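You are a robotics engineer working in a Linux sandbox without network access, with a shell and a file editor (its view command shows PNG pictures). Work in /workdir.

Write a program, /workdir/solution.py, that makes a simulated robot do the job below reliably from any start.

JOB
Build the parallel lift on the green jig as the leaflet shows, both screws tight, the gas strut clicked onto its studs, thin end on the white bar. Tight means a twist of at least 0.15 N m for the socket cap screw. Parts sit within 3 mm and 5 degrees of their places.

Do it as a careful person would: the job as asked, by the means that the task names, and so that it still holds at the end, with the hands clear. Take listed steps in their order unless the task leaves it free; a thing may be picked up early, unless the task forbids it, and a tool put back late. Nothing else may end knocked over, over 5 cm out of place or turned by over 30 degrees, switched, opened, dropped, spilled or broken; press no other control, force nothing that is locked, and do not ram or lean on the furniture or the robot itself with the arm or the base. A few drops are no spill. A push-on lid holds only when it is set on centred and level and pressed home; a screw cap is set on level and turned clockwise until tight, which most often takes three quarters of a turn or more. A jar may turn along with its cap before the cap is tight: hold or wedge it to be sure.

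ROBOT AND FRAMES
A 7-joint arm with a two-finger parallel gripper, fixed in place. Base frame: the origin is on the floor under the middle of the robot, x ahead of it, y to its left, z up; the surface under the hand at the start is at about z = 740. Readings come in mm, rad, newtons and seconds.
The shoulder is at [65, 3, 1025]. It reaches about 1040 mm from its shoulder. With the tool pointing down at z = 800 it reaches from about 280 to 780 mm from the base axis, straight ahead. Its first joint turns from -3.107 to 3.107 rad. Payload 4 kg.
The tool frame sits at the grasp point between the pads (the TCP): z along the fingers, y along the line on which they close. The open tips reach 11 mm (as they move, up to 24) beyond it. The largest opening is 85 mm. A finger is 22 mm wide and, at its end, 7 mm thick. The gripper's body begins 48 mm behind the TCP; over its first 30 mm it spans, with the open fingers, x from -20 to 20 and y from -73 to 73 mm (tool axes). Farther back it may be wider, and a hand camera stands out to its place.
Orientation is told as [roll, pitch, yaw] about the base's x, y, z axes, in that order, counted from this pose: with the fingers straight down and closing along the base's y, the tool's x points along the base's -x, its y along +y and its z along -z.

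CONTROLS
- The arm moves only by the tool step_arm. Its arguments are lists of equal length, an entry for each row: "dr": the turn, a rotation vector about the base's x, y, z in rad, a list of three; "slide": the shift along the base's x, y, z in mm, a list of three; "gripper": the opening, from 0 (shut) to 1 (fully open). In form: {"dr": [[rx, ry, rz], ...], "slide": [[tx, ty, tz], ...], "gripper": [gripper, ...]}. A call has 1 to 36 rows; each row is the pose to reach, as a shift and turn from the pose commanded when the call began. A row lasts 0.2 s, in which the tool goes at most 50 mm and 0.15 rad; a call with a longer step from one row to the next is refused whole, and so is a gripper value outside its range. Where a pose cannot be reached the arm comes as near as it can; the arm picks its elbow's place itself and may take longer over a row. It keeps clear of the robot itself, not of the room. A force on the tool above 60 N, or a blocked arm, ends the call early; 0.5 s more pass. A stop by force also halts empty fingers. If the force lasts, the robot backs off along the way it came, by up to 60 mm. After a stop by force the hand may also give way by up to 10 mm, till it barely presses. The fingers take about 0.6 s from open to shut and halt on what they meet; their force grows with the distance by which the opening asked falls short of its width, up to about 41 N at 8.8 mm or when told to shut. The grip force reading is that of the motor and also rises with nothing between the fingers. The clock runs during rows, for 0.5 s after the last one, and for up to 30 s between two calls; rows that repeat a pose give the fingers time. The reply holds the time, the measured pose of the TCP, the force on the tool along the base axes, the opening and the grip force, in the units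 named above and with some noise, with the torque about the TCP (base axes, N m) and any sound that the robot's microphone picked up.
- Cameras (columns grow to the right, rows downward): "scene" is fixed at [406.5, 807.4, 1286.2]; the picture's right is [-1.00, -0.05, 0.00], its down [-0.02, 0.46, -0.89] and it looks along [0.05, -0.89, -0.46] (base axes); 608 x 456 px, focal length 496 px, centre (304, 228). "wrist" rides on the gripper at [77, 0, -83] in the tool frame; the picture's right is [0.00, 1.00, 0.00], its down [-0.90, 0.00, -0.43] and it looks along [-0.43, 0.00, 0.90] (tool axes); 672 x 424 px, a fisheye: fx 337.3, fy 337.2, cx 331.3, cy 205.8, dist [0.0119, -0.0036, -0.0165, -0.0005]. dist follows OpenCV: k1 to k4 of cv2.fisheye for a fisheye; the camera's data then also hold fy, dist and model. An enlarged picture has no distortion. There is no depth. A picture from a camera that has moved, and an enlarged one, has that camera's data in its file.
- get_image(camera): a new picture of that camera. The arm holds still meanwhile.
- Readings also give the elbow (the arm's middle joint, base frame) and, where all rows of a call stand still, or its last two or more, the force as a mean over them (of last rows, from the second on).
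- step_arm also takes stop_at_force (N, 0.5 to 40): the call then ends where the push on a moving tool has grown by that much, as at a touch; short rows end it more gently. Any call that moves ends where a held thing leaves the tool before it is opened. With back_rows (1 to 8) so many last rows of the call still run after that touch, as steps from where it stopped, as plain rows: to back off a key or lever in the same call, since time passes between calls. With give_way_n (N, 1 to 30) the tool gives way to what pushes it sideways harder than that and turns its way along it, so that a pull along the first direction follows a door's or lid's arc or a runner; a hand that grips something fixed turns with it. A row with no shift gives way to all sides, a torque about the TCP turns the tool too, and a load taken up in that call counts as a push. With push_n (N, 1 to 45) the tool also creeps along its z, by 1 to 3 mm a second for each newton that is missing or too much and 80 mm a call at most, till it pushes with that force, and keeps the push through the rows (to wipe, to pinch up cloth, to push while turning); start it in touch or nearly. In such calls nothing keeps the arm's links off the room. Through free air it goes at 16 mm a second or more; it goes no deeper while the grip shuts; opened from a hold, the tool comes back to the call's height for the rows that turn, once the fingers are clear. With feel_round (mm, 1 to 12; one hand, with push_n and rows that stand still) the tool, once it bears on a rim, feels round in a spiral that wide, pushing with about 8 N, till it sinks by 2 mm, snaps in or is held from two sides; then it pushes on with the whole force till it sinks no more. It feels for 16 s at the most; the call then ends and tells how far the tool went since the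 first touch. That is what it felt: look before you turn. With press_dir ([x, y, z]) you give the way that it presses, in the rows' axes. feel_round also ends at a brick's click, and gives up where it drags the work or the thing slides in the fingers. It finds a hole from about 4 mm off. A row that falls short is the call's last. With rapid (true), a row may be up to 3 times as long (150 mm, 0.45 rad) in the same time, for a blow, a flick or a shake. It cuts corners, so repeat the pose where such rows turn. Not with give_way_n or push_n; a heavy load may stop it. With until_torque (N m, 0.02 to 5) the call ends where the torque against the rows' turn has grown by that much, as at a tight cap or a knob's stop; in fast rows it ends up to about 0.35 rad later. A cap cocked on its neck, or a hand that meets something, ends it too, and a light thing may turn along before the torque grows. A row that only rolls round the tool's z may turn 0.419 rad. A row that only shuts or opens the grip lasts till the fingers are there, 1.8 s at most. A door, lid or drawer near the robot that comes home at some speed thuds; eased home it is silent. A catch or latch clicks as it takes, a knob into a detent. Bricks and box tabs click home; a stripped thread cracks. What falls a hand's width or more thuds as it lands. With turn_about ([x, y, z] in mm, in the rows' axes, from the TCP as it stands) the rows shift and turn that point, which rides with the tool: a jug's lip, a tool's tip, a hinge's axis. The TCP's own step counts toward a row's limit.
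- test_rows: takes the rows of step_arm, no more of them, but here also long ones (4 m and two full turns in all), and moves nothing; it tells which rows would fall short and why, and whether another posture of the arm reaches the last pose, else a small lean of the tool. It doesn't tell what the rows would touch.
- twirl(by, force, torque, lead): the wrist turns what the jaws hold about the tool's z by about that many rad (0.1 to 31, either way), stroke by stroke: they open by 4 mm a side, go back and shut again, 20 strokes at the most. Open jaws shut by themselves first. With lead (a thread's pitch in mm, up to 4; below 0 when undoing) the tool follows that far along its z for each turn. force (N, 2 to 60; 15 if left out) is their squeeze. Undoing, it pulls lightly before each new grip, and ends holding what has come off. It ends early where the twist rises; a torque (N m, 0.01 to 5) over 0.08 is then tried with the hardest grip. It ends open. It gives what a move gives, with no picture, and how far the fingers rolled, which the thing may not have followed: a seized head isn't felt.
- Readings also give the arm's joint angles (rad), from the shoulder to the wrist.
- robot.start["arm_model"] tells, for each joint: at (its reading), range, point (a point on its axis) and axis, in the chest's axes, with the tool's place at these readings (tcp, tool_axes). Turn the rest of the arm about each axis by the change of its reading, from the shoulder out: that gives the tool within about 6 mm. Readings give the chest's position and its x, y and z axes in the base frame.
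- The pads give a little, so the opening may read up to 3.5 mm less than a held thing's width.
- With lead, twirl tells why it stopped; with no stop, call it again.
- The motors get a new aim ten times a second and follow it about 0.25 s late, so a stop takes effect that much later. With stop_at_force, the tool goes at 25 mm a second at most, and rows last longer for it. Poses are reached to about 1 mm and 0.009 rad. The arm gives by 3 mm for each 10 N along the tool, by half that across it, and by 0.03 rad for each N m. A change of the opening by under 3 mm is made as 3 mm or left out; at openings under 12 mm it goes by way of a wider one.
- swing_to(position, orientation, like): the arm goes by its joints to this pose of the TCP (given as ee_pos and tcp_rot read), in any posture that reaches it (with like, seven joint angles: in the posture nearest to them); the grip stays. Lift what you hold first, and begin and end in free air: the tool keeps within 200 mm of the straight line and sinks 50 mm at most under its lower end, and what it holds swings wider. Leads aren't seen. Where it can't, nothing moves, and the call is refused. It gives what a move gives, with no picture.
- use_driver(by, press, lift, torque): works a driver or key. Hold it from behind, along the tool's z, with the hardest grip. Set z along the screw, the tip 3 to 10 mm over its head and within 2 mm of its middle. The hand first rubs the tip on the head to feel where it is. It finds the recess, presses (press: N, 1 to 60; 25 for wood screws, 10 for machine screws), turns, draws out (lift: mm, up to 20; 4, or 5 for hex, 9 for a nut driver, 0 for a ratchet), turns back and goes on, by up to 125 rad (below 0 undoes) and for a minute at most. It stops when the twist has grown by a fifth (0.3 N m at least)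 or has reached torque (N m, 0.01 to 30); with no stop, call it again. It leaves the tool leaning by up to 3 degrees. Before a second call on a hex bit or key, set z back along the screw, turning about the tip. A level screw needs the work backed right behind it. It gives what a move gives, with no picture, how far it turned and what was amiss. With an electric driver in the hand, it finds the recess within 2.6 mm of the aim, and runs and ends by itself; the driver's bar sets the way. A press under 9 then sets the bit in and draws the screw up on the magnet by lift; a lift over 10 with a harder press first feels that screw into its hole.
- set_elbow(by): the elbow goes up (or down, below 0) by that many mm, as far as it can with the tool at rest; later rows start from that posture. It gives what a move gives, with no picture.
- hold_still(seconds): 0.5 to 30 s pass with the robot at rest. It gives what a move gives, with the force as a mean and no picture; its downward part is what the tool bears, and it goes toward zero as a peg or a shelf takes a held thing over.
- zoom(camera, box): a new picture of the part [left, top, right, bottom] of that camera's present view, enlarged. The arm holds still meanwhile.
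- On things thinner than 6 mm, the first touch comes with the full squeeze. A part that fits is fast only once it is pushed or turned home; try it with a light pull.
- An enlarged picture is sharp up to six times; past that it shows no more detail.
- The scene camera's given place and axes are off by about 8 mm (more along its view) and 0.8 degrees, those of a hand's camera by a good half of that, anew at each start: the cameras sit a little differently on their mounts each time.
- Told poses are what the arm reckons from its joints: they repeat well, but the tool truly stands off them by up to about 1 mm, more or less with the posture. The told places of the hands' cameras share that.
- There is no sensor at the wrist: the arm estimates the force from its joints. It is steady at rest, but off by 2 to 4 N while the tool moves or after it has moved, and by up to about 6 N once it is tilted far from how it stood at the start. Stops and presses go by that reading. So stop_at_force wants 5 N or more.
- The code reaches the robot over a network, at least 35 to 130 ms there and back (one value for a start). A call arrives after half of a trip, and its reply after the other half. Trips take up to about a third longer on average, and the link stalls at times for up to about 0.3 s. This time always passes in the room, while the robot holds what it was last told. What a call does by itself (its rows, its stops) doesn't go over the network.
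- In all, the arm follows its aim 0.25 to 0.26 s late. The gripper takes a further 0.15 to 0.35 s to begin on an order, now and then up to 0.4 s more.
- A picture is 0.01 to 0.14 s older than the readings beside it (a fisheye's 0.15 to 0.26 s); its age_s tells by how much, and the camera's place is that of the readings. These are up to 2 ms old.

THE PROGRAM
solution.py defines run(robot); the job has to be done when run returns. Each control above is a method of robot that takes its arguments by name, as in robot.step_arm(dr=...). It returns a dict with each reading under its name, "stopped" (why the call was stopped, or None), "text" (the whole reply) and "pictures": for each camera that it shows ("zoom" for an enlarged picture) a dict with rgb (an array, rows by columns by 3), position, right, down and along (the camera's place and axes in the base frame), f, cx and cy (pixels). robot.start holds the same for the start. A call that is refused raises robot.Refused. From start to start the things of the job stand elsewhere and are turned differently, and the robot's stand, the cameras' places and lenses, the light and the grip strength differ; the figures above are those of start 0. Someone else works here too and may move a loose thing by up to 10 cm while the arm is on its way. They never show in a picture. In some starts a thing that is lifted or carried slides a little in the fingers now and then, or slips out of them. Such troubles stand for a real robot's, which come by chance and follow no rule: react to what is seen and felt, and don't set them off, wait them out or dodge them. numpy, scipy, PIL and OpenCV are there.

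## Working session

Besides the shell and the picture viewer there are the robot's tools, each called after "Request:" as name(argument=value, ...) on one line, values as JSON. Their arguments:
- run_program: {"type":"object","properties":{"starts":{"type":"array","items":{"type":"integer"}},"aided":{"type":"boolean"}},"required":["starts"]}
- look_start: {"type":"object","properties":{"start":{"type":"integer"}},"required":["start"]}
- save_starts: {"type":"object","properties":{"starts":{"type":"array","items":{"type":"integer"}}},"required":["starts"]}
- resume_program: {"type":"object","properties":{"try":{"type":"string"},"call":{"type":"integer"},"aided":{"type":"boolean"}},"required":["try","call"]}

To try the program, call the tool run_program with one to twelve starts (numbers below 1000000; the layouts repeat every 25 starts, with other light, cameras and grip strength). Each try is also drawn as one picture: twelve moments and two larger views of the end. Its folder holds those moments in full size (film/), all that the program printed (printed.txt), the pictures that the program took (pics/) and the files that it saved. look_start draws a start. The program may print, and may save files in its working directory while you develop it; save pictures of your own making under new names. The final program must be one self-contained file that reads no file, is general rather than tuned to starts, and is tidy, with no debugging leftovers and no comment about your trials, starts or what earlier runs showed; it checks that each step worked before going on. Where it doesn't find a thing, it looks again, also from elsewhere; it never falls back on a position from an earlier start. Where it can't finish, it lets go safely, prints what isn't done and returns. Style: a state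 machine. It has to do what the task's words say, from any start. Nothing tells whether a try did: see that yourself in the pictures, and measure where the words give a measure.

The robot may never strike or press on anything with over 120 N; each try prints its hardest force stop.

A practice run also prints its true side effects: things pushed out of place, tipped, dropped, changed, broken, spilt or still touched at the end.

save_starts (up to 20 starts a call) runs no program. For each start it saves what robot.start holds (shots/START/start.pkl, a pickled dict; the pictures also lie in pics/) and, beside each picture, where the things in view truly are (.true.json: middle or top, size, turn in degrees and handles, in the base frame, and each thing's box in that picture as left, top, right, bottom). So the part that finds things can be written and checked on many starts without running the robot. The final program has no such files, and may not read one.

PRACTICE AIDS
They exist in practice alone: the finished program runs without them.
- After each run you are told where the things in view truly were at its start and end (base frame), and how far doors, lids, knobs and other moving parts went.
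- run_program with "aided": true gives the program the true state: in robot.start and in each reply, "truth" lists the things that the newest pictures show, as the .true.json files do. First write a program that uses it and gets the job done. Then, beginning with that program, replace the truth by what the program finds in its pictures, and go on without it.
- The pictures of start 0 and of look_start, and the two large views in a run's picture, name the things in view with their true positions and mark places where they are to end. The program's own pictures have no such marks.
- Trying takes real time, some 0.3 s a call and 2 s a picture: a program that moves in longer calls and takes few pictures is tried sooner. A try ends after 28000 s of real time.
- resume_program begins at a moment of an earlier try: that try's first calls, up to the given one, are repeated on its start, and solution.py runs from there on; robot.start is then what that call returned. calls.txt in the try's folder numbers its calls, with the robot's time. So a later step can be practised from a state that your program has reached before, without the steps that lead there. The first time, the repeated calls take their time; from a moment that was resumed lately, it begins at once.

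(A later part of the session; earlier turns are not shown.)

Request:
run_program(starts=[20,21,22,23,24], aided=false)

```text
start 20: the program ran to its end; ended at 1984 s after 1020 calls; force stops 0; side effects: lft screw0 on the floor; picture: runs/044_start20/film.png
truly, at the start (base frame, mm): ground pivot dowel middle [335.0, 485.0, 769.0], turned -92.0 degrees; flanged bush middle [272.0, 492.0, 753.0], turned -129.0 degrees; ground pivot dowel middle [334.0, 435.0, 769.0], turned -92.0 degrees; flanged bush middle [581.0, 296.0, 753.0], turned -119.0 degrees; ground pivot dowel middle [333.0, 385.0, 769.0], turned -92.0 degrees; flanged bush middle [265.0, 594.0, 753.0], turned 71.0 degrees; ground pivot dowel middle [331.0, 336.0, 769.0], turned -92.0 degrees; flanged bush middle [371.0, 595.0, 753.0], turned -152.0 degrees; plain lift bar middle [321.0, 75.0, 750.0], turned 112.0 degrees; studded lift bar middle [503.0, 438.0, 760.0], turned -88.0 degrees; lift side plate middle [412.0, -220.0, 760.0], turned 4.0 degrees; lift side plate middle [484.0, -216.0, 760.0], turned 4.0 degrees; socket cap screw middle [667.0, -174.0, 745.0], turned 21.0 degrees; socket cap screw middle [435.0, -88.0, 745.0], turned -99.0 degrees; short gas strut middle [751.0, -213.0, 749.0], turned -55.0 degrees; pin and bush board middle [361.0, 410.0, 747.0], turned -92.0 degrees
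truly, at the end (base frame, mm): plain lift bar middle [450.0, 99.0, 770.0], turned -107.0 degrees; studded lift bar middle [540.0, 100.0, 780.0], turned -107.0 degrees; lift side plate middle [532.0, 224.0, 790.0], turned 92.0 degrees; lift side plate middle [458.0, -24.0, 790.0], turned 90.0 degrees; socket cap screw middle [533.0, 224.0, 788.0], turned 128.0 degrees; short gas strut middle [751.0, -213.0, 749.0], turned -55.0 degrees; side plate rest middle [448.0, -218.0, 748.0], turned -86.0 degrees
aim: the arm did not get where it was sent (stopped in row 5: the held thing left the tool; the commanded pose is now the measured one)
tighten: the screw 1 does not stand in its hole
inspect: the screw cannot be reached
inspect: the screw cannot be reached
inspect: the screw is not where it was seen
inspect: the screw is not where it was seen
inspect: there is no place to look from
inspect: the screw is not where it was seen
inspect: the screw cannot be reached
inspect: the screw is not where it was seen
inspect: the screw is not where it was seen
Not done: screw 2, strut

start 21: the program ran to its end; ended at 2748 s after 1347 calls; force stops 0; side effects: none; picture: runs/044_start21/film.png
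truly, at the start (base frame, mm): ground pivot dowel middle [386.0, 393.0, 769.0], turned -93.0 degrees; flanged bush middle [434.0, 152.0, 753.0], turned 91.0 degrees; ground pivot dowel middle [384.0, 343.0, 769.0], turned -93.0 degrees; flanged bush middle [504.0, 174.0, 753.0], turned 58.0 degrees; ground pivot dowel middle [381.0, 293.0, 769.0], turned -93.0 degrees; flanged bush middle [344.0, 305.0, 753.0], turned -4.0 degrees; ground pivot dowel middle [379.0, 243.0, 769.0], turned -93.0 degrees; flanged bush middle [309.0, 218.0, 753.0], turned -39.0 degrees; plain lift bar middle [352.0, -63.0, 750.0], turned -89.0 degrees; studded lift bar middle [626.0, 319.0, 760.0], turned -110.0 degrees; lift side plate middle [483.0, -389.0, 760.0], turned 4.0 degrees; lift side plate middle [555.0, -384.0, 760.0], turned 4.0 degrees; socket cap screw middle [640.0, -285.0, 745.0], turned 91.0 degrees; socket cap screw middle [405.0, -234.0, 745.0], turned -114.0 degrees; short gas strut middle [727.0, -414.0, 749.0], turned -50.0 degrees; pin and bush board middle [411.0, 317.0, 747.0], turned -93.0 degrees
truly, at the end (base frame, mm): ground pivot dowel middle [552.0, -175.0, 773.0], turned -161.0 degrees; ground pivot dowel middle [628.0, 73.0, 773.0], turned -138.0 degrees; ground pivot dowel middle [538.0, 74.0, 773.0], turned -138.0 degrees; ground pivot dowel middle [462.0, -175.0, 773.0], turned -161.0 degrees; plain lift bar middle [500.0, -51.0, 770.0], turned 73.0 degrees; studded lift bar middle [590.0, -51.0, 780.0], turned -107.0 degrees; lift side plate middle [583.0, 73.0, 790.0], turned 90.0 degrees; lift side plate middle [507.0, -175.0, 790.0], turned 90.0 degrees; socket cap screw middle [584.0, 75.0, 788.0], turned 120.0 degrees; short gas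 strut middle [727.0, -414.0, 749.0], turned -50.0 degrees; pin and bush board middle [411.0, 316.0, 747.0], turned -92.0 degrees; lift leaflet middle [843.0, -53.0, 873.0], turned -87.0 degrees
tighten: the screw 1 does not stand in its hole
tighten: the screw 1 does not stand in its hole
tighten: the screw 1 does not stand in its hole
take: the fingers did not get the screw
tighten: the screw 1 does not stand in its hole
take: the fingers did not get the screw
inspect: the screw is not where it was seen
Not done: screw 1, screw 2, strut

start 22: the program ran to its end; ended at 1636 s after 973 calls; force stops 0; side effects: none; picture: runs/044_start22/film.png
truly, at the start (base frame, mm): ground pivot dowel middle [387.0, 370.0, 769.0], turned -90.0 degrees; flanged bush middle [627.0, 195.0, 753.0], turned -91.0 degrees; ground pivot dowel middle [387.0, 320.0, 769.0], turned -90.0 degrees; flanged bush middle [473.0, 150.0, 753.0], turned -44.0 degrees; ground pivot dowel middle [387.0, 270.0, 769.0], turned -90.0 degrees; flanged bush middle [397.0, 133.0, 753.0], turned -119.0 degrees; ground pivot dowel middle [387.0, 220.0, 769.0], turned -90.0 degrees; flanged bush middle [329.0, 258.0, 753.0], turned 122.0 degrees; plain lift bar middle [378.0, -63.0, 750.0], turned -89.0 degrees; studded lift bar middle [628.0, 360.0, 760.0], turned -117.0 degrees; lift side plate middle [480.0, -374.0, 760.0], turned 0.0 degrees; lift side plate middle [552.0, -374.0, 760.0], turned 0.0 degrees; socket cap screw middle [623.0, -404.0, 745.0], turned -47.0 degrees; socket cap screw middle [447.0, -240.0, 745.0], turned -93.0 degrees; short gas strut middle [755.0, -344.0, 749.0], turned -45.0 degrees; pin and bush board middle [415.0, 295.0, 747.0], turned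 -90.0 degrees
truly, at the end (base frame, mm): ground pivot dowel middle [538.0, 75.0, 773.0], turned -135.0 degrees; ground pivot dowel middle [628.0, 75.0, 773.0], turned -135.0 degrees; flanged bush middle [628.0, 75.0, 773.0], turned -66.0 degrees; ground pivot dowel middle [552.0, -174.0, 773.0], turned -158.0 degrees; ground pivot dowel middle [462.0, -175.0, 773.0], turned -158.0 degrees; plain lift bar middle [500.0, -50.0, 770.0], turned 73.0 degrees; studded lift bar middle [590.0, -50.0, 780.0], turned -107.0 degrees; lift side plate middle [583.0, 74.0, 790.0], turned 90.0 degrees; lift side plate middle [507.0, -175.0, 790.0], turned 90.0 degrees; socket cap screw middle [583.0, 74.0, 788.0], turned 92.0 degrees; socket cap screw middle [506.0, -178.0, 797.0], turned -147.0 degrees; short gas strut middle [755.0, -344.0, 749.0], turned -45.0 degrees; side plate rest middle [516.0, -374.0, 748.0], turned -90.0 degrees; screw and key board middle [399.0, -435.0, 751.0], turned -85.0 degrees; t-handle hex key middle [404.0, -485.0, 795.0], turned -85.0 degrees; lift leaflet middle [847.0, -27.0, 873.0], turned -81.0 degrees
take: the white bar has been moved
tighten: the open fingers met something
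tighten: the open fingers met something
tighten: the open fingers met something
tighten: the open fingers met something
tighten: the open fingers met something
tighten: the open fingers met something
tighten: the open fingers met something
tighten: the open fingers met something
tighten: the open fingers met something
Not done: screw 2, strut

start 23: the program ran to its end; ended at 1473 s after 866 calls; force stops 0; side effects: none; picture: runs/044_start23/film.png
truly, at the start (base frame, mm): ground pivot dowel middle [434.0, 275.0, 769.0], turned -92.0 degrees; flanged bush middle [477.0, 369.0, 753.0], turned 42.0 degrees; ground pivot dowel middle [433.0, 225.0, 769.0], turned -92.0 degrees; flanged bush middle [545.0, 157.0, 753.0], turned 177.0 degrees; ground pivot dowel middle [431.0, 175.0, 769.0], turned -92.0 degrees; flanged bush middle [386.0, 58.0, 753.0], turned 18.0 degrees; ground pivot dowel middle [429.0, 125.0, 769.0], turned -92.0 degrees; flanged bush middle [538.0, 43.0, 753.0], turned -37.0 degrees; plain lift bar middle [411.0, -176.0, 750.0], turned -90.0 degrees; studded lift bar middle [631.0, 327.0, 760.0], turned -71.0 degrees; lift side plate middle [619.0, -444.0, 760.0], turned 16.0 degrees; lift side plate middle [688.0, -424.0, 760.0], turned 16.0 degrees; socket cap screw middle [479.0, -457.0, 745.0], turned 170.0 degrees; socket cap screw middle [452.0, -286.0, 745.0], turned -167.0 degrees; short gas strut middle [795.0, -491.0, 749.0], turned 81.0 degrees; lift leaflet middle [839.0, -34.0, 873.0], turned -94.0 degrees
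truly, at the end (base frame, mm): ground pivot dowel middle [512.0, -275.0, 773.0], turned -159.0 degrees; ground pivot dowel middle [602.0, -275.0, 773.0], turned -137.0 degrees; ground pivot dowel middle [678.0, -26.0, 773.0], turned -115.0 degrees; ground pivot dowel middle [588.0, -26.0, 773.0], turned -115.0 degrees; plain lift bar middle [550.0, -150.0, 770.0], turned -107.0 degrees; studded lift bar middle [640.0, -150.0, 780.0], turned -107.0 degrees; lift side plate middle [633.0, -27.0, 790.0], turned 90.0 degrees; lift side plate middle [557.0, -275.0, 790.0], turned 90.0 degrees; socket cap screw middle [633.0, -26.0, 788.0], turned 23.0 degrees; socket cap screw middle [557.0, -274.0, 788.0], turned 176.0 degrees; short gas strut middle [618.0, -145.0, 800.0], turned -90.0 degrees; pin and bush board middle [460.0, 198.0, 747.0], turned -92.0 degrees; lift leaflet middle [839.0, -34.0, 873.0], turned -94.0 degrees
The lift is built.

start 24: the program ran to its end; ended at 1471 s after 864 calls; force stops 0; side effects: none; picture: runs/044_start24/film.png
truly, at the start (base frame, mm): ground pivot dowel middle [487.0, 320.0, 769.0], turned -90.0 degrees; flanged bush middle [556.0, 438.0, 753.0], turned 177.0 degrees; ground pivot dowel middle [487.0, 270.0, 769.0], turned -90.0 degrees; flanged bush middle [420.0, 170.0, 753.0], turned 69.0 degrees; ground pivot dowel middle [487.0, 220.0, 769.0], turned -90.0 degrees; flanged bush middle [631.0, 180.0, 753.0], turned 154.0 degrees; ground pivot dowel middle [487.0, 170.0, 769.0], turned -90.0 degrees; flanged bush middle [649.0, 446.0, 753.0], turned -165.0 degrees; plain lift bar middle [480.0, -58.0, 750.0], turned -91.0 degrees; studded lift bar middle [715.0, 244.0, 760.0], turned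 -97.0 degrees; lift side plate middle [596.0, -391.0, 760.0], turned -9.0 degrees; lift side plate middle [667.0, -402.0, 760.0], turned -9.0 degrees; socket cap screw middle [476.0, -241.0, 745.0], turned 130.0 degrees; socket cap screw middle [424.0, -194.0, 745.0], turned -144.0 degrees; short gas strut middle [855.0, -396.0, 749.0], turned -25.0 degrees; pin and bush board middle [515.0, 245.0, 747.0], turned -90.0 degrees
truly, at the end (base frame, mm): ground pivot dowel middle [652.0, -224.0, 773.0], turned -167.0 degrees; ground pivot dowel middle [562.0, -225.0, 773.0], turned -135.0 degrees; ground pivot dowel middle [638.0, 24.0, 773.0], turned -113.0 degrees; ground pivot dowel middle [728.0, 24.0, 773.0], turned -112.0 degrees; plain lift bar middle [600.0, -101.0, 770.0], turned 73.0 degrees; studded lift bar middle [690.0, -100.0, 780.0], turned -107.0 degrees; lift side plate middle [684.0, 24.0, 790.0], turned 90.0 degrees; lift side plate middle [607.0, -225.0, 790.0], turned 90.0 degrees; socket cap screw middle [683.0, 24.0, 788.0], turned -18.0 degrees; socket cap screw middle [607.0, -224.0, 788.0], turned 26.0 degrees; short gas strut middle [668.0, -95.0, 800.0], turned -90.0 degrees; t-handle hex key middle [501.0, -436.0, 795.0], turned -87.0 degrees; screw and key board middle [498.0, -386.0, 751.0], turned -87.0 degrees; pin and bush board middle [515.0, 245.0, 747.0], turned -90.0 degrees
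take: the strut has been moved
The lift is built.
```

```bash
cd /workdir; ls runs/044_start21 runs/044_start21/pics | head -20; ls runs/044_start21/pics | wc -l; grep -n twirl runs/044_start2[012]/calls.txt | cut -c1-250 | head -30; sed -n 700,704p runs/044_start21/calls.txt | cut -c1-300
```

```text
runs/044_start21:
calls.txt
film
film.png
pics
printed.txt
solution.py

runs/044_start21/pics:
000_scene.json
000_scene.png
000_wrist.json
000_wrist.png
004_zoom.json
004_zoom.png
007_zoom.json
007_zoom.png
009_zoom.json
009_zoom.png
012_zoom.json
612
runs/044_start20/calls.txt:706:706 987.6 s twirl
runs/044_start20/calls.txt:784:784 1231.8 s twirl
runs/044_start20/calls.txt:785:785 1302.5 s twirl
runs/044_start20/calls.txt:786:786 1340.8 s twirl
runs/044_start21/calls.txt:696:696 883.2 s twirl
runs/044_start21/calls.txt:870:870 1423.1 s twirl
runs/044_start21/calls.txt:971:971 1721.3 s twirl
runs/044_start21/calls.txt:1121:1121 2110.1 s twirl
runs/044_start22/calls.txt:704:704 1010.5 s twirl
runs/044_start22/calls.txt:705:705 1081.5 s twirl
runs/044_start22/calls.txt:706:706 1120.3 s twirl
700 891.1 s step_arm
701 891.2 s zoom
702 893.8 s step_arm
703 893.9 s zoom
704 896.5 s step_arm
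```

```bash
cd /workdir; ls; ls runs | tail -8; wc -l src/*
```

```text
build.py
dev
ed.py
lg.sh
mont.py
pics
runs
shots
solution.py
src
start0
043_start81
043_start83
043_start85
044_start20
044_start21
044_start22
044_start23
044_start24
   123 src/a_geometry.py
   237 src/b_shapes.py
   237 src/c_hand.py
   522 src/d_vision.py
   465 src/e_planner.py
    40 src/f_eye.py
   682 src/g_job.py
  2306 total
```

```bash
cd /workdir; cat src/g_job.py
```

```text
# ---------------------------------------------------------------------------------------
# The job
# ---------------------------------------------------------------------------------------

# What is on the table: the shape, how many, and for each of its rests the usual heights.
STOCK = ((WHITE_BAR, 1, [[0]]), (LEAFLET, 1, [[0]]), (KEY, 1, [[0]]), (PLATE, 2, [[16]]),
         (DOWEL_BOARD, 1, [[0]]), (PLATE_REST, 1, [[0]]), (KEY_BOARD, 1, [[0]]),
         (PLAIN_BAR, 1, [[0]]), (STRUT, 1, [[0]]), (BUSH, 4, [[0], [0]]), (DOWEL, 4, [[4], []]),
         (SCREW, 2, [[0]]))
MOST_TROUBLES, MOST_PICKS = 9, 16
FIRM_PUSH, MILD_PUSH, RIM_PUSH = 46, 24, 10
SEATED, BUSH_FIT, NUDGE_DEPTH = 1.8, 17.8, 3.5
SEEK_PATTERN = [np.zeros(3)] * 2 + [2.2 * level(k * np.pi / 3) for k in (0, 3, 1, 4, 2, 5)]
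SCREW_TORQUE, LEAST_TORQUE, SCREW_LEAD = 0.25, 0.18, 1.25


class Slot:
    """A part's place in the assembly.

    The part meets its counterpart at entry above that place, must sink by catch before it may
    be let go, and is let go at one of the release heights or where it bears with the push.
    The host is the thing by which the place is sighted, with a ring on it if there is one.
    """

    def __init__(self, name, shape, at, entry, catch, push, release_heights, host=None, ring=None):
        self.name, self.shape, self.thing = name, shape, Thing(shape, at)
        self.entry, self.catch, self.push = entry, catch, push
        self.release_heights, self.host, self.ring = release_heights, host, ring
        self.filled = self.done = False
        self.proud = 0.0
        self.let_go_at = None
        self.tries = self.picks = 0

    @property
    def pose(self):
        return self.thing.pose

    def push_at(self, depth):
        """On the rim the push is gentler, as the part would slide or tilt in the fingers."""
        return np.interp(depth, [0, self.catch], [min(RIM_PUSH, self.push), self.push])


def slots_on(jig):
    """The places of all parts, in the leaflet's order."""
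    def at(xy, z, yaw=0.0):
        return jig.pose @ flat_pose(*xy, z, yaw)

    across = bearing(LINKS[1] - LINKS[0])
    stud = HOLE_OFFSET + BAR_STUD * level(across)[:2]
    dowels = [Slot("dowel %d" % (k + 1), DOWEL, at(hole, JIG_TOP), 12, 3.5, 20, (0, 4),
                   jig, JIG.rings[k]) for k, hole in enumerate(DOWEL_HOLES)]
    bars = [Slot(shape.name, shape, at(side * HOLE_OFFSET, LINK_TOP, across), 38, 30, 9, (0,))
            for shape, side in ((PLAIN_BAR, -1), (WHITE_BAR, 1))]
    bushes = [Slot("bush %d" % (k + 1), BUSH, at(hole, POST_TOP - 25), 37.6, 10, 16,
                   (2.5, 10, 17), dowels[k].thing) for k, hole in enumerate(DOWEL_HOLES)]
    plates = [Slot("plate %d" % (k + 1), PLATE, at(link, POST_TOP), 12.6, 6, 12, (0, 3),
                   jig, JIG.rings[4 + k]) for k, link in enumerate(LINKS)]
    screws = [Slot("screw %d" % (k + 1), SCREW, at(link, POST_TOP - 12), 20, 5, 7, (12, 14),
                   plates[k].thing, PLATE.rings[2]) for k, link in enumerate(LINKS)]
    strut = Slot("strut", STRUT, at((BALL_POST + stud) / 2, 51.5, bearing(stud - BALL_POST)),
                 8, 4, 14, (0,))
    return dowels + bars + bushes + plates + screws + [strut]


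def features_of(thing):
    """Groups of points to look at, one close view for each."""
    if thing.shape.radius < 75:
        return [thing.corners]
    along = thing.shape.corners[:, 0]
    inner = BAR_STUD - 10 if thing.shape is WHITE_BAR else along.max() - 30
    return [thing.corners[side * along > inner] for side in (1, -1)]


class Job:
    """The state machine: each state does one step, checks it and returns the next state."""

    def __init__(self, robot):
        self.robot = robot
        self.hand = Hand(robot)
        self.eye = Eye(robot, self.hand)
        self.planner = Planner(self.hand)
        self.jig = self.slot = self.part = self.move = self.load = None
        self.slots, self.shots, self.views, self.mirages = [], [], [], []
        self.surveys = self.troubles = 0
        self.last_held_at = self.hand.place

    def run(self):
        state = self.wake
        while state:
            try:
                state = state()
            except (Trouble, self.robot.Refused) as trouble:
                print("%s: %s" % (state.__name__, trouble))
                self.troubles += 1
                state = self.recover if self.troubles < MOST_TROUBLES + 3 else self.give_up

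    # ----- helpers -----

    @property
    def built(self):
        return [self.jig] + [slot.thing for slot in self.slots if slot.filled]

    def loose(self, shape):
        return [t for t in self.planner.things if t.shape is shape and t not in self.built]

    def nearest_slot(self, point, *shapes):
        return min((slot for slot in self.slots if slot.shape in shapes),
                   key=lambda slot: slot.thing.distance(point))

    def on_jig(self, thing):
        off = apply(inverse(self.jig.pose), thing.centre) - JIG.centre
        return np.all(np.abs(off[:2]) < JIG.half[:2])

    def way_to(self, end):
        opening = max(self.hand.opening, 0 if self.load else self.hand.asked_opening)
        return self.planner.stations(end, opening, self.load)

    def travel(self, end):
        stations = self.way_to(end)
        if not stations:
            raise Trouble("there is no free way")
        self.hand.go(*stations, stride=30.0 if self.load else 45.0)
        if self.load and not self.holds():
            raise Trouble("the %s has left the fingers" % self.load.shape.name)

    def holds(self):
        grasp = self.move.grasp
        least = 5.0 if grasp.use == "pluck" else grasp.width - 4.0
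        return least < self.hand.opening < grasp.width + 2.5

    def look(self, points, axes, distance, margin, sight=-EZ):
        """Goes to where the camera sees the points well, and takes a view."""
        vantages = self.planner.vantages(points, axes, distance, self.hand.opening, self.load,
                                         self.eye.lens, sight)
        for tool in itertools.islice(vantages, 12):
            if self.way_to(tool):
                self.travel(tool)
                return self.eye.view(points, margin)
        raise Trouble("there is no place to look from")

    def side_views(self, points):
        """Slanting views of the points from the left and from the right."""
        azimuth, views = self.hand.azimuth(points.mean(axis=0)), []
        for side in (1, -1):
            slant = rot(level(azimuth) * 0.55 * side)
            axes = slant @ tool_axes(azimuth, 0.3)
            with contextlib.suppress(Trouble):
                views.append(self.look(points, axes, 200, 25, -slant @ EZ))
        return views

    def doubts(self, thing):
        """Counts the vain tries at a thing in this spot; a dowel seldom stands off its board."""
        odd = thing.shape is DOWEL and thing.upright and all(
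            board.distance(thing.pose[:3, 3]) > 0 for board in self.loose(DOWEL_BOARD))
        spot = max(8, thing.shape.radius / 4)
        return odd + sum(np.hypot(*(mirage.centre - thing.centre)[:2]) < spot
                         for mirage in self.mirages if mirage.shape is thing.shape)

    def take_stock(self, stock):
        """Finds the loose things in the latest survey, first where they usually rest."""
        views = [self.eye.develop(shot) for shot in self.shots]
        planner = self.planner
        planner.things, planner.table = self.built, table_outline(views, self.jig)
        for shape, count, heights in stock:
            count -= sum(slot.filled and slot.shape is shape for slot in self.slots)
            if count:
                floors = [planner.floor + np.array(usual) for usual in heights]
                found = find(shape, views, *WORK_AREA, floors, planner.things, count, planner.table)
                planner.things += sorted(found, key=self.doubts)[:count]
        for shape in dict.fromkeys(slot.shape for slot in self.slots):
            self.seek_missing(shape, views)

    def seek_missing(self, shape, views):
        """Seeks the parts of a shape that were not found, or not surely, in any posture."""
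        def unlikeliness(thing):
            return (0.3 * (self.doubts(thing) - thing.share) - thing.merit + 0.06 * thing.askew
                    + min(0.3, np.linalg.norm(thing.centre - self.last_held_at) / 1000))

        planner = self.planner
        empty = [slot for slot in self.slots if slot.shape is shape and not slot.filled]
        unsure = [thing for thing in self.loose(shape)
                  if thing.sharpness < 0.36 or self.doubts(thing) or self.on_jig(thing)]
        missing = len(empty) - len(self.loose(shape)) + len(unsure)
        if missing:
            planner.things = [thing for thing in planner.things if thing not in unsure]
            places = [raised(slot.pose, slot.entry * k) for slot in empty for k in (0, 0.5, 0.9)]
            fallen = find_fallen(shape, views, planner.floor, planner.things, planner.table, places)
            found = sorted(unsure + fallen, key=unlikeliness)
            planner.things += distinct(found, self.loose(shape))[:missing]

    def push_down(self, point, radius, opening, above, firm, tight=0.0):
        """Presses with the finger tips on a spot that should come to lie at a point.

        Only in the tight last millimetres of a press fit does it push as hard as it takes.
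        Returns by how much the spot stays higher.
        """
        def limit(height):
            left = height - tool[2, 3]
            return firm if left < 0.8 else np.inf if left < tight else min(firm, MILD_PUSH)

        hand = self.hand
        tool = self.planner.poke(point, radius, opening)
        hand.asked_opening = opening
        self.travel(raised(tool, above + 3))
        hand.settle(raised(tool, above + 3), 0.7)
        proud = np.inf
        for _ in range(6):
            hand.press(tool[:2, 3], tool[2, 3] - 5, limit, steady=True)
            before, proud = proud, min(proud, hand.pressed_to - tool[2, 3])
            if not 0.8 < proud < min(tight, before - 0.3):
                break
        if opening:
            hand.grip(opening + 7)
        hand.lift(12)
        return proud

    def reach_down(self, tool):
        if not self.hand.feel(tool):
            raise Trouble("the open fingers met something")
        self.hand.settle(tool, 0.7)

    def let_go(self):
        self.hand.grip(self.move.target.opening)
        self.load = None

    def rise(self):
        """Lifts the hand and its load straight up, clear of the parts."""
        lowest = self.planner.lowest(self.hand.pose, self.hand.opening, self.load)
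        if lowest < self.planner.floor + 75:
            self.hand.lift(min(90, self.planner.floor + 78 - lowest))

    def vacate(self, slot):
        slot.filled = False
        self.planner.things.remove(slot.thing)

    def judge(self, proud, fast=True):
        """Ends the work on a slot by the height at which its part has been felt.

        A part that is not home is worked on once more, and after that taken up and set in anew.
        """
        slot = self.slot
        slot.tries += 1
        if abs(proud) < SEATED and fast:
            slot.done, self.troubles = True, 0
            return self.choose
        slot.proud, missing = proud, proud <= -SEATED
        if missing or slot.tries % 2 == 0:
            self.vacate(slot)
            if not missing:
                self.planner.things.append(Thing(slot.shape, raised(slot.pose, proud)))
                return self.choose
        raise Trouble("the %s is not home (%.1f mm off its height)" % (slot.name, proud))

    # ----- states: getting to know the table -----

    def wake(self):
        """Brings the arm into the posture with its elbow upright, high over the table."""
        for radius, height, azimuth in itertools.product(
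                (500, 430), (1220, 1160), (0, self.hand.azimuth(self.hand.place))):
            try:
                self.hand.swing(self.eye.overlook(radius, azimuth, height, 0.44))
                return self.survey
            except self.robot.Refused:
                continue
        self.hand.go(self.eye.overlook(500, 0, 1220, 0.44))
        return self.survey

    def survey(self):
        """Takes pictures of the whole table, each time from other places."""
        self.hand.asked_opening = FULL_OPENING
        azimuths = np.linspace(-0.95, 0.95, 5) + (0, 0.16, -0.16)[self.surveys % 3]
        self.surveys += 1
        self.shots = []
        for tool in ([self.eye.overlook(405, a, 1100, 0.36) for a in azimuths]
                     + [self.eye.overlook(640, a, 1180, 0.64) for a in azimuths[::-1]]):
            if self.way_to(tool):
                self.travel(tool)
                self.shots.append(self.eye.shoot(SURVEY_BOX))
        if len(self.shots) < 4:
            raise Trouble("the arm cannot look over the table")
        if self.slots:
            return self.find_parts
        self.eye.table_colour = table_colour([shot[0] for shot in self.shots])
        return self.find_jig

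    def find_jig(self):
        views = [self.eye.develop(shot) for shot in self.shots]
        rough = candidates(JIG, np.eye(4), TABLE_HEIGHT, views, *WORK_AREA, 1, [])
        if not rough:
            raise Trouble("the jig is not to be seen")
        self.jig = rough[0]
        self.take_stock(STOCK[:3])
        centre = self.jig.centre
        view = self.look(centre[None], tool_axes(self.hand.azimuth(centre), 0.44), 400, 250)
        best = max((fit(jig, [view], 25, freedoms(jig, (EX, EY, EZ)))
                    for jig in (self.jig, reversed_thing(self.jig))), key=lambda t: t.sharpness)
        if best.score < 0.4:
            raise Trouble("the jig is not where it seemed to be")
        self.jig.pose = raised(best.pose, TABLE_HEIGHT - best.pose[2, 3])
        self.views = [view]
        return self.measure_jig

    def measure_jig(self):
        """Sights the jig's holes from several sides and touches its plate."""
        for link, heading, pitch, roll in ((0, 0, 0, 0), (0, 0, 0.7, 0), (0, 1.5, 0, -0.2),
                                           (1, 0, 0, 0), (1, -1.5, 0, 0.2), (1, 1.9, 0, 0)):
            point = apply(self.jig.pose, [*LINKS[link], LINK_TOP])
            axes = tool_axes(self.hand.azimuth(point) + heading, pitch, roll)
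            square = point + box_corners((-30, 30), (-30, 30), [0])
            with contextlib.suppress(Trouble):
                self.views.append(self.look(square, axes, 215, 55))
        sightings = [s for view in self.views for s in sight_jig(self.jig, view)]
        if len(sightings) < 12:
            raise Trouble("too few of the jig's holes are to be seen")
        self.jig.pose = calibrate(self.jig, sightings, 3.0)[1]
        self.jig.pose[2, 3] += self.push_down(apply(self.jig.pose, EZ * JIG_TOP), 11, 0, 6, 7)
        self.eye.correction, self.jig.pose, misfit = calibrate(self.jig, sightings, 0.3)
        if misfit > 0.5 or abs(self.jig.pose[2, 3] - TABLE_HEIGHT) > 6:
< truncated lines 321-369 >
...r part in parts if self.on_jig(part)]
        return planner.next_move(in_the_way, slot) or planner.next_move(parts, slot)

    def inspect(self):
        """Looks closely at the chosen part and its neighbours, and plans anew."""
        part, others, planned = self.part, self.planner.others(self.part), self.move
        axes = tool_axes(self.hand.azimuth(part.centre), 0.3)
        if planned:
            axes = (planned.source.at @ planned.grasp.tool)[:3, :3]
            self.hand.asked_opening = planned.source.opening
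        self.mirages.append(Thing(part.shape, part.pose))
        self.views = [self.look(points, axes, 200, 25) for points in features_of(part)]
        found = relocate(part, self.views, others)
        if self.troubles or part.askew or self.on_jig(part) or not planned:
            self.views += [view for points in features_of(part) for view in self.side_views(points)]
            found = relocate_anyhow(found, self.views, others, self.planner.floor)
        if not found.confirmed:
            raise Trouble("the %s is not where it was seen" % part.shape.name)
        part.pose = match_stud(found, self.views).pose
        for other in others:
            if other not in self.built and other.distance(part.shell).min() < 30:
                found = fit(other, self.views, 3, None, self.planner.others(other))
                if found.confirmed and found.share > 0.2:
                    other.pose = found.pose
        self.move = self.plan(part)
        if not self.move and not planned:
            raise Trouble("the %s cannot be reached" % part.shape.name)
        self.mirages.pop()
        self.slot.picks += 1
        if self.slot.picks > MOST_PICKS:
            return self.give_up
        if not self.move:
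            return self.choose
        return self.nudge if self.move.grasp.use == "nudge" else self.take

    def nudge(self):
        """Draws a part that cannot be gripped out of its corner."""
        hand, move = self.hand, self.move
        tool, shift = move.source.at @ move.grasp.tool, (move.target.at - move.source.at)[:3, 3]
        hand.asked_opening = 0
        self.travel(raised(tool, 25))
        self.reach_down(raised(tool, 5))
        hand.press(tool[:2, 3], tool[2, 3] - 4, 4, step=1.5)
        stroke = np.vstack([np.zeros((2, 3)), segment(np.zeros(3), shift, 2.5)])
        hand.rows(stroke - NUDGE_DEPTH * EZ)
        self.last_held_at = apply(move.target.at, move.thing.shape.centre)
        self.rise()
        return self.survey

    def take(self):
        hand, move, part = self.hand, self.move, self.move.thing
        likeness = inverse(part.pose) @ move.source.at
        tool = move.source.at @ move.grasp.tool
        hand.asked_opening = move.source.opening
        tips = apply(tool, EZ * tip_reach(move.source.opening))
        near = part.corners[np.linalg.norm(part.corners - tips, axis=1) < 60]
        self.travel(raised(tool, near[:, 2].max() + 22 - tips[2]))
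        glance = self.eye.view(near, 12)
        others = self.planner.others(part)
        found = fit(part, self.views + [glance], 3, freedoms(part, (EX, EY, EZ)), others)
        if fit(found, [glance], 0.5, None, others).sharpness < 0.13:
            raise Trouble("the %s has been moved" % part.shape.name)
        part.pose = found.pose
        tool = part.pose @ likeness @ move.grasp.tool
        self.planner.vain_grasps.append(tool)
        hand.go(raised(tool, near[:, 2].max() + 8 - tips[2]))
        self.reach_down(tool)
        before = hand.pose
        hand.grip(0)
        if not self.holds():
            hand.grip(move.source.opening)
            raise Trouble("the fingers did not get the %s" % part.shape.name)
        self.planner.vain_grasps.pop()
        lay = inverse(before) @ part.pose @ likeness
        self.load = Thing(part.shape, as_gripped(move.grasp, lay))
        self.planner.things.remove(part)
        if move.grasp.use == "drag":
            return self.drag
        hand.lift(16)
        hand.go(*self.planner.inland(self.load), stride=20)
        return self.aim if move.final else self.lay_down

    def drag(self):
        self.hand.go(self.move.target.at @ self.move.grasp.tool, stride=10)
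        return self.leave_on_table

    def put_away(self):
        """Finds a free spot for the part in the hand, so that it can be taken anew."""
        held = Thing(self.load.shape, self.move.source.at)
        self.move = self.planner.staging(held, None, self.planner.things, {},
                                         [(self.move.grasp, Stance(0.0))]) or self.move
        if self.move.final:
            raise Trouble("there is no free spot for the %s" % held.shape.name)
        return self.lay_down

    def lay_down(self):
        tool = self.move.target.at @ inverse(self.load.pose)
        self.travel(raised(tool, 12))
        if not self.hand.feel(raised(tool, 3)) and self.hand.place[2] > tool[2, 3] + 9:
            self.planner.things.append(Thing(OBSTACLE, flat_pose(*tool[:2, 3], self.planner.floor)))
            raise Trouble("something lies where the %s was to go" % self.load.shape.name)
        self.hand.press(tool[:2, 3], tool[2, 3] - 0.6, 6, step=1.5)
        return self.leave_on_table

    def leave_on_table(self):
        laid = Thing(self.load.shape, self.move.target.at)
        laid.pose = raised(laid.pose, self.planner.floor - laid.rest_height)
        self.planner.things.append(laid)
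        self.let_go()
        if self.move.grasp.use in ("drag", "tip"):
            self.hand.go(shifted(self.hand.pose, -30 * self.hand.pose[:3, 2]), stride=8)
            self.last_held_at = laid.centre
            self.rise()
            return self.survey
        self.hand.lift(25)
        return self.choose

    def aim(self):
        """Sights the place with the part in the hand, and how the part sits in the fingers."""
        slot, target = self.slot, self.move.target
        tool = target.at @ inverse(self.load.pose)
        if slot.host:
            rings = [slot.ring] if slot.ring else slot.host.shape.rings
            points = apply(slot.host.pose, rings[0].points)
            view = self.look(points, tool[:3, :3], 190, 30)
            others = self.planner.things + [Thing(self.load.shape, self.hand.pose @ self.load.pose)]
            host = fit(slot.host, [view], 4, freedoms(slot.host, turns=()),
                       [other for other in others if other is not slot.host])
            mark = (mark_at(slot.ring, host.pose, [view], 1.8, []) if slot.ring
                    else host.centre if host.crisp else None)
            if mark is not None:
                offset, ray = (mark - target.at[:3, 3]) * [1, 1, 0], unit(view.eye - mark)
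                if ray[2] < 0.82:
                    offset -= ray * (ray @ offset) * [1, 1, 0]
                target.at = shifted(target.at, offset)
                if tool[2, 2] < -0.94:
                    slot.thing.pose = shifted(slot.pose, (target.at - slot.pose)[:3, 3] * [1, 1, 0])
        else:
            self.travel(raised(tool, slot.entry + 15))
        held = Thing(self.load.shape, self.hand.pose @ self.load.pose)
        near = held.corners[np.linalg.norm(held.corners - self.hand.place, axis=1) < 90]
        slide = slide_in_hand(held, self.eye.view(near, 14))
        self.load.pose = inverse(self.hand.pose) @ raised(held.pose, -slide)
        return self.insert

    def insert(self):
        """Lowers the part into its place; where it bears on the rim, it is tried a little aside."""
        hand, slot = self.hand, self.slot
        release = self.move.target.at @ inverse(self.load.pose)
        seat = release[2, 3] - (self.move.target.at[2, 3] - slot.pose[2, 3])
        rim = seat + slot.entry
        above = raised(release, rim + 4 - release[2, 3])
        self.travel(above)
        hand.sounds.clear()
        for aside in SEEK_PATTERN:
            hand.settle(shifted(above, aside))
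            hand.press(release[:2, 3] + aside[:2], release[2, 3],
                       lambda height: slot.push_at(rim - height))
            if hand.pressed_to < rim - slot.catch:
                slot.proud = hand.pressed_to - seat
                return self.leave_in_place
            hand.lift(rim + 4 - hand.place[2])
        raise Trouble("the %s does not go in" % slot.name)

    def leave_in_place(self):
        self.slot.filled, self.slot.let_go_at = True, self.hand.pose
        self.planner.things.append(self.slot.thing)
        self.let_go()
        self.hand.lift(20)
        return self.choose

    # ----- states: making it fast -----

    def press_home(self):
        slot = self.slot
        top, radius, opening, above, firm, tight = {DOWEL: (50, 3.9, 0, 14, FIRM_PUSH, 10),
                                                    BUSH: (25, 9, 13, 20, FIRM_PUSH, BUSH_FIT),
                                                    PLATE: (8, 11, 0, 4, 12, 0)}[slot.shape]
        proud = self.push_down(apply(slot.pose, EZ * top), radius, opening,
                               max(slot.proud + 4, above), firm, tight)
        if slot.shape is BUSH and proud > BUSH_FIT:
            bar = self.nearest_slot(slot.thing.centre, PLAIN_BAR, WHITE_BAR)
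            bar.done, bar.tries = False, 0
        return self.judge(proud)

    def check_stud(self):
        """Sees that the white bar's stud is at the right end; if not, the bar is set in anew."""
        slot = self.slot
        spot = stud_spot(slot.pose)
        view = self.look(spot, tool_axes(self.hand.azimuth(spot[0])), 200, 25)
        votes = stud_votes(slot.pose, [view])
        if not votes:
            raise Trouble("the place of the white bar's stud is hidden")
        if votes > 0:
            return self.centre_bar
        self.vacate(slot)
        self.planner.things.append(reversed_thing(slot.thing))
        return self.choose

    def bar_offset(self, ring):
        """How far a hole of the bar lies off its dowel."""
        slot = self.slot
        points = apply(slot.pose, ring.points)
        bush = self.nearest_slot(points[0], BUSH)
        if bush.done:
            return np.zeros(3)
        pin = (Thing(BUSH, raised(bush.pose, bush.proud)) if bush.filled
               else self.nearest_slot(points[0], DOWEL).thing)
        view = self.look(points, tool_axes(self.hand.azimuth(points[0])), 200, 16)
        pin = fit(pin, [view], 3, None, [self.jig, slot.thing])
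        bar = fit(slot.thing, [view], 4.5, freedoms(slot.thing, turns=()), [pin])
        if bar.crisp and pin.crisp:
            return (apply(bar.pose, ring.centre) - pin.centre) * [1, 1, 0]
        if bush.filled and not pin.crisp:
            self.vacate(bush)
            raise Trouble("the %s is not on its dowel" % bush.name)
        if self.troubles < 3:
            raise Trouble("the %s is not seen on its dowels" % slot.name)
        return np.zeros(3)

    def centre_bar(self):
        """Centres the bar's holes on the dowels, as the bushes need it."""
        hand, slot = self.hand, self.slot
        offsets = [self.bar_offset(ring) for ring in BAR_RINGS]
        slot.tries += 1
        if np.linalg.norm(offsets, axis=1).max() < (1.4 if slot.tries < 5 else 2.0):
            slot.done, self.troubles = True, 0
            return self.choose
        if slot.tries > 6:
            raise Trouble("the %s cannot be centred" % slot.name)
        tool, opening = slot.let_go_at, 40
        hand.asked_opening = opening
        self.travel(raised(tool, 24))
        self.reach_down(tool)
        along = slot.pose[:3, 0]
        shift = along * (along @ (hand.place - tool[:3, 3])) - np.mean(offsets, axis=0)
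        turn = np.cross(offsets[0] - offsets[1], along) / (2 * BAR_HOLE)
        tool = pose(tool[:3, 3] + shift, rot(turn) @ tool[:3, :3])
        hand.grip(0)
        hand.go(raised(tool, 4))
        hand.settle(raised(tool, 2.5), 0.3)
        hand.press(tool[:2, 3], tool[2, 3] - 1, 5, step=1.5)
        slot.let_go_at = hand.pose
        hand.grip(opening)
        hand.lift(25)
        return self.centre_bar

    def tighten(self):
        """Turns the screw by its head till it is tight, and feels that it has gone all the way."""
        hand, slot = self.hand, self.slot
        tool = self.planner.poke(apply(slot.pose, EZ * (21.5 + np.clip(slot.proud, 0, 8))), 0, 26)
        hand.asked_opening = 26
        self.travel(raised(tool, 14))
        hand.settle(raised(tool, 14))
        self.reach_down(tool)
        twists = []
        for _ in range(8):
            reply = self.robot.twirl(by=25, force=15, torque=SCREW_TORQUE, lead=SCREW_LEAD)
            stop = hand.note(reply)["stopped"]
            if stop:
                told = re.search(r"at about ([0-9.]+) N m", stop)
                twists.append(float(told[1]) if told else SCREW_TORQUE * ("torque asked" in stop))
                if not told or len(twists) == 3:
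                    break
        gone = hand.opening < 6
        hand.grip(26)
        hand.lift(15)
        hand.go(raised(tool, 14))
        if gone:
            self.vacate(slot)
            raise Trouble("the %s does not stand in its hole" % slot.name)
        proud = self.push_down(apply(slot.pose, EZ * 28), 5, 0, 12, 8)
        if max(twists, default=0) < LEAST_TORQUE and abs(proud) < 2:
            slot.proud = 0.0
            raise Trouble("the %s is not tight" % slot.name)
        return self.judge(proud)

    def click_on(self):
        slot = self.slot
        prouds = [self.push_down(apply(slot.pose, [side * STRUT_SOCKET, 0, 15.3]), 7, 0,
                                 max(slot.proud + 4, 6), FIRM_PUSH, 5) for side in (-1, 1)]
        clicked = any("snap" in sound or "click" in sound for sound in self.hand.sounds)
        return self.judge(max(prouds, key=abs), clicked)

    # ----- states: ending, and getting out of trouble -----

    def recover(self):
        """Gets clear; a part still held is tried again or put away, else all is seen anew."""
        self.last_held_at = self.hand.place
        if self.load and not self.holds():
            self.load = None
        self.rise()
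        self.hand.raise_elbow()
        if self.load:
            return self.aim if self.move.final and self.troubles in (1, 4) else self.put_away
        return self.survey if self.troubles < MOST_TROUBLES else self.give_up

    def withdraw(self):
        self.travel(self.eye.overlook(450, self.hand.azimuth(self.jig.centre), 1150, 0.44))
        print("The lift is built.")

    def give_up(self):
        with contextlib.suppress(self.robot.Refused):
            if self.load:
                lowest = self.planner.lowest(self.hand.pose, self.hand.opening, self.load)
                self.hand.feel(raised(self.hand.pose, self.planner.floor - lowest))
                self.let_go()
            self.rise()
        print("Not done: " + (", ".join(slot.name for slot in self.slots if not slot.done)
                              if self.slots else "all of it, for the jig was not found"))


def run(robot):
    Job(robot).run()
```

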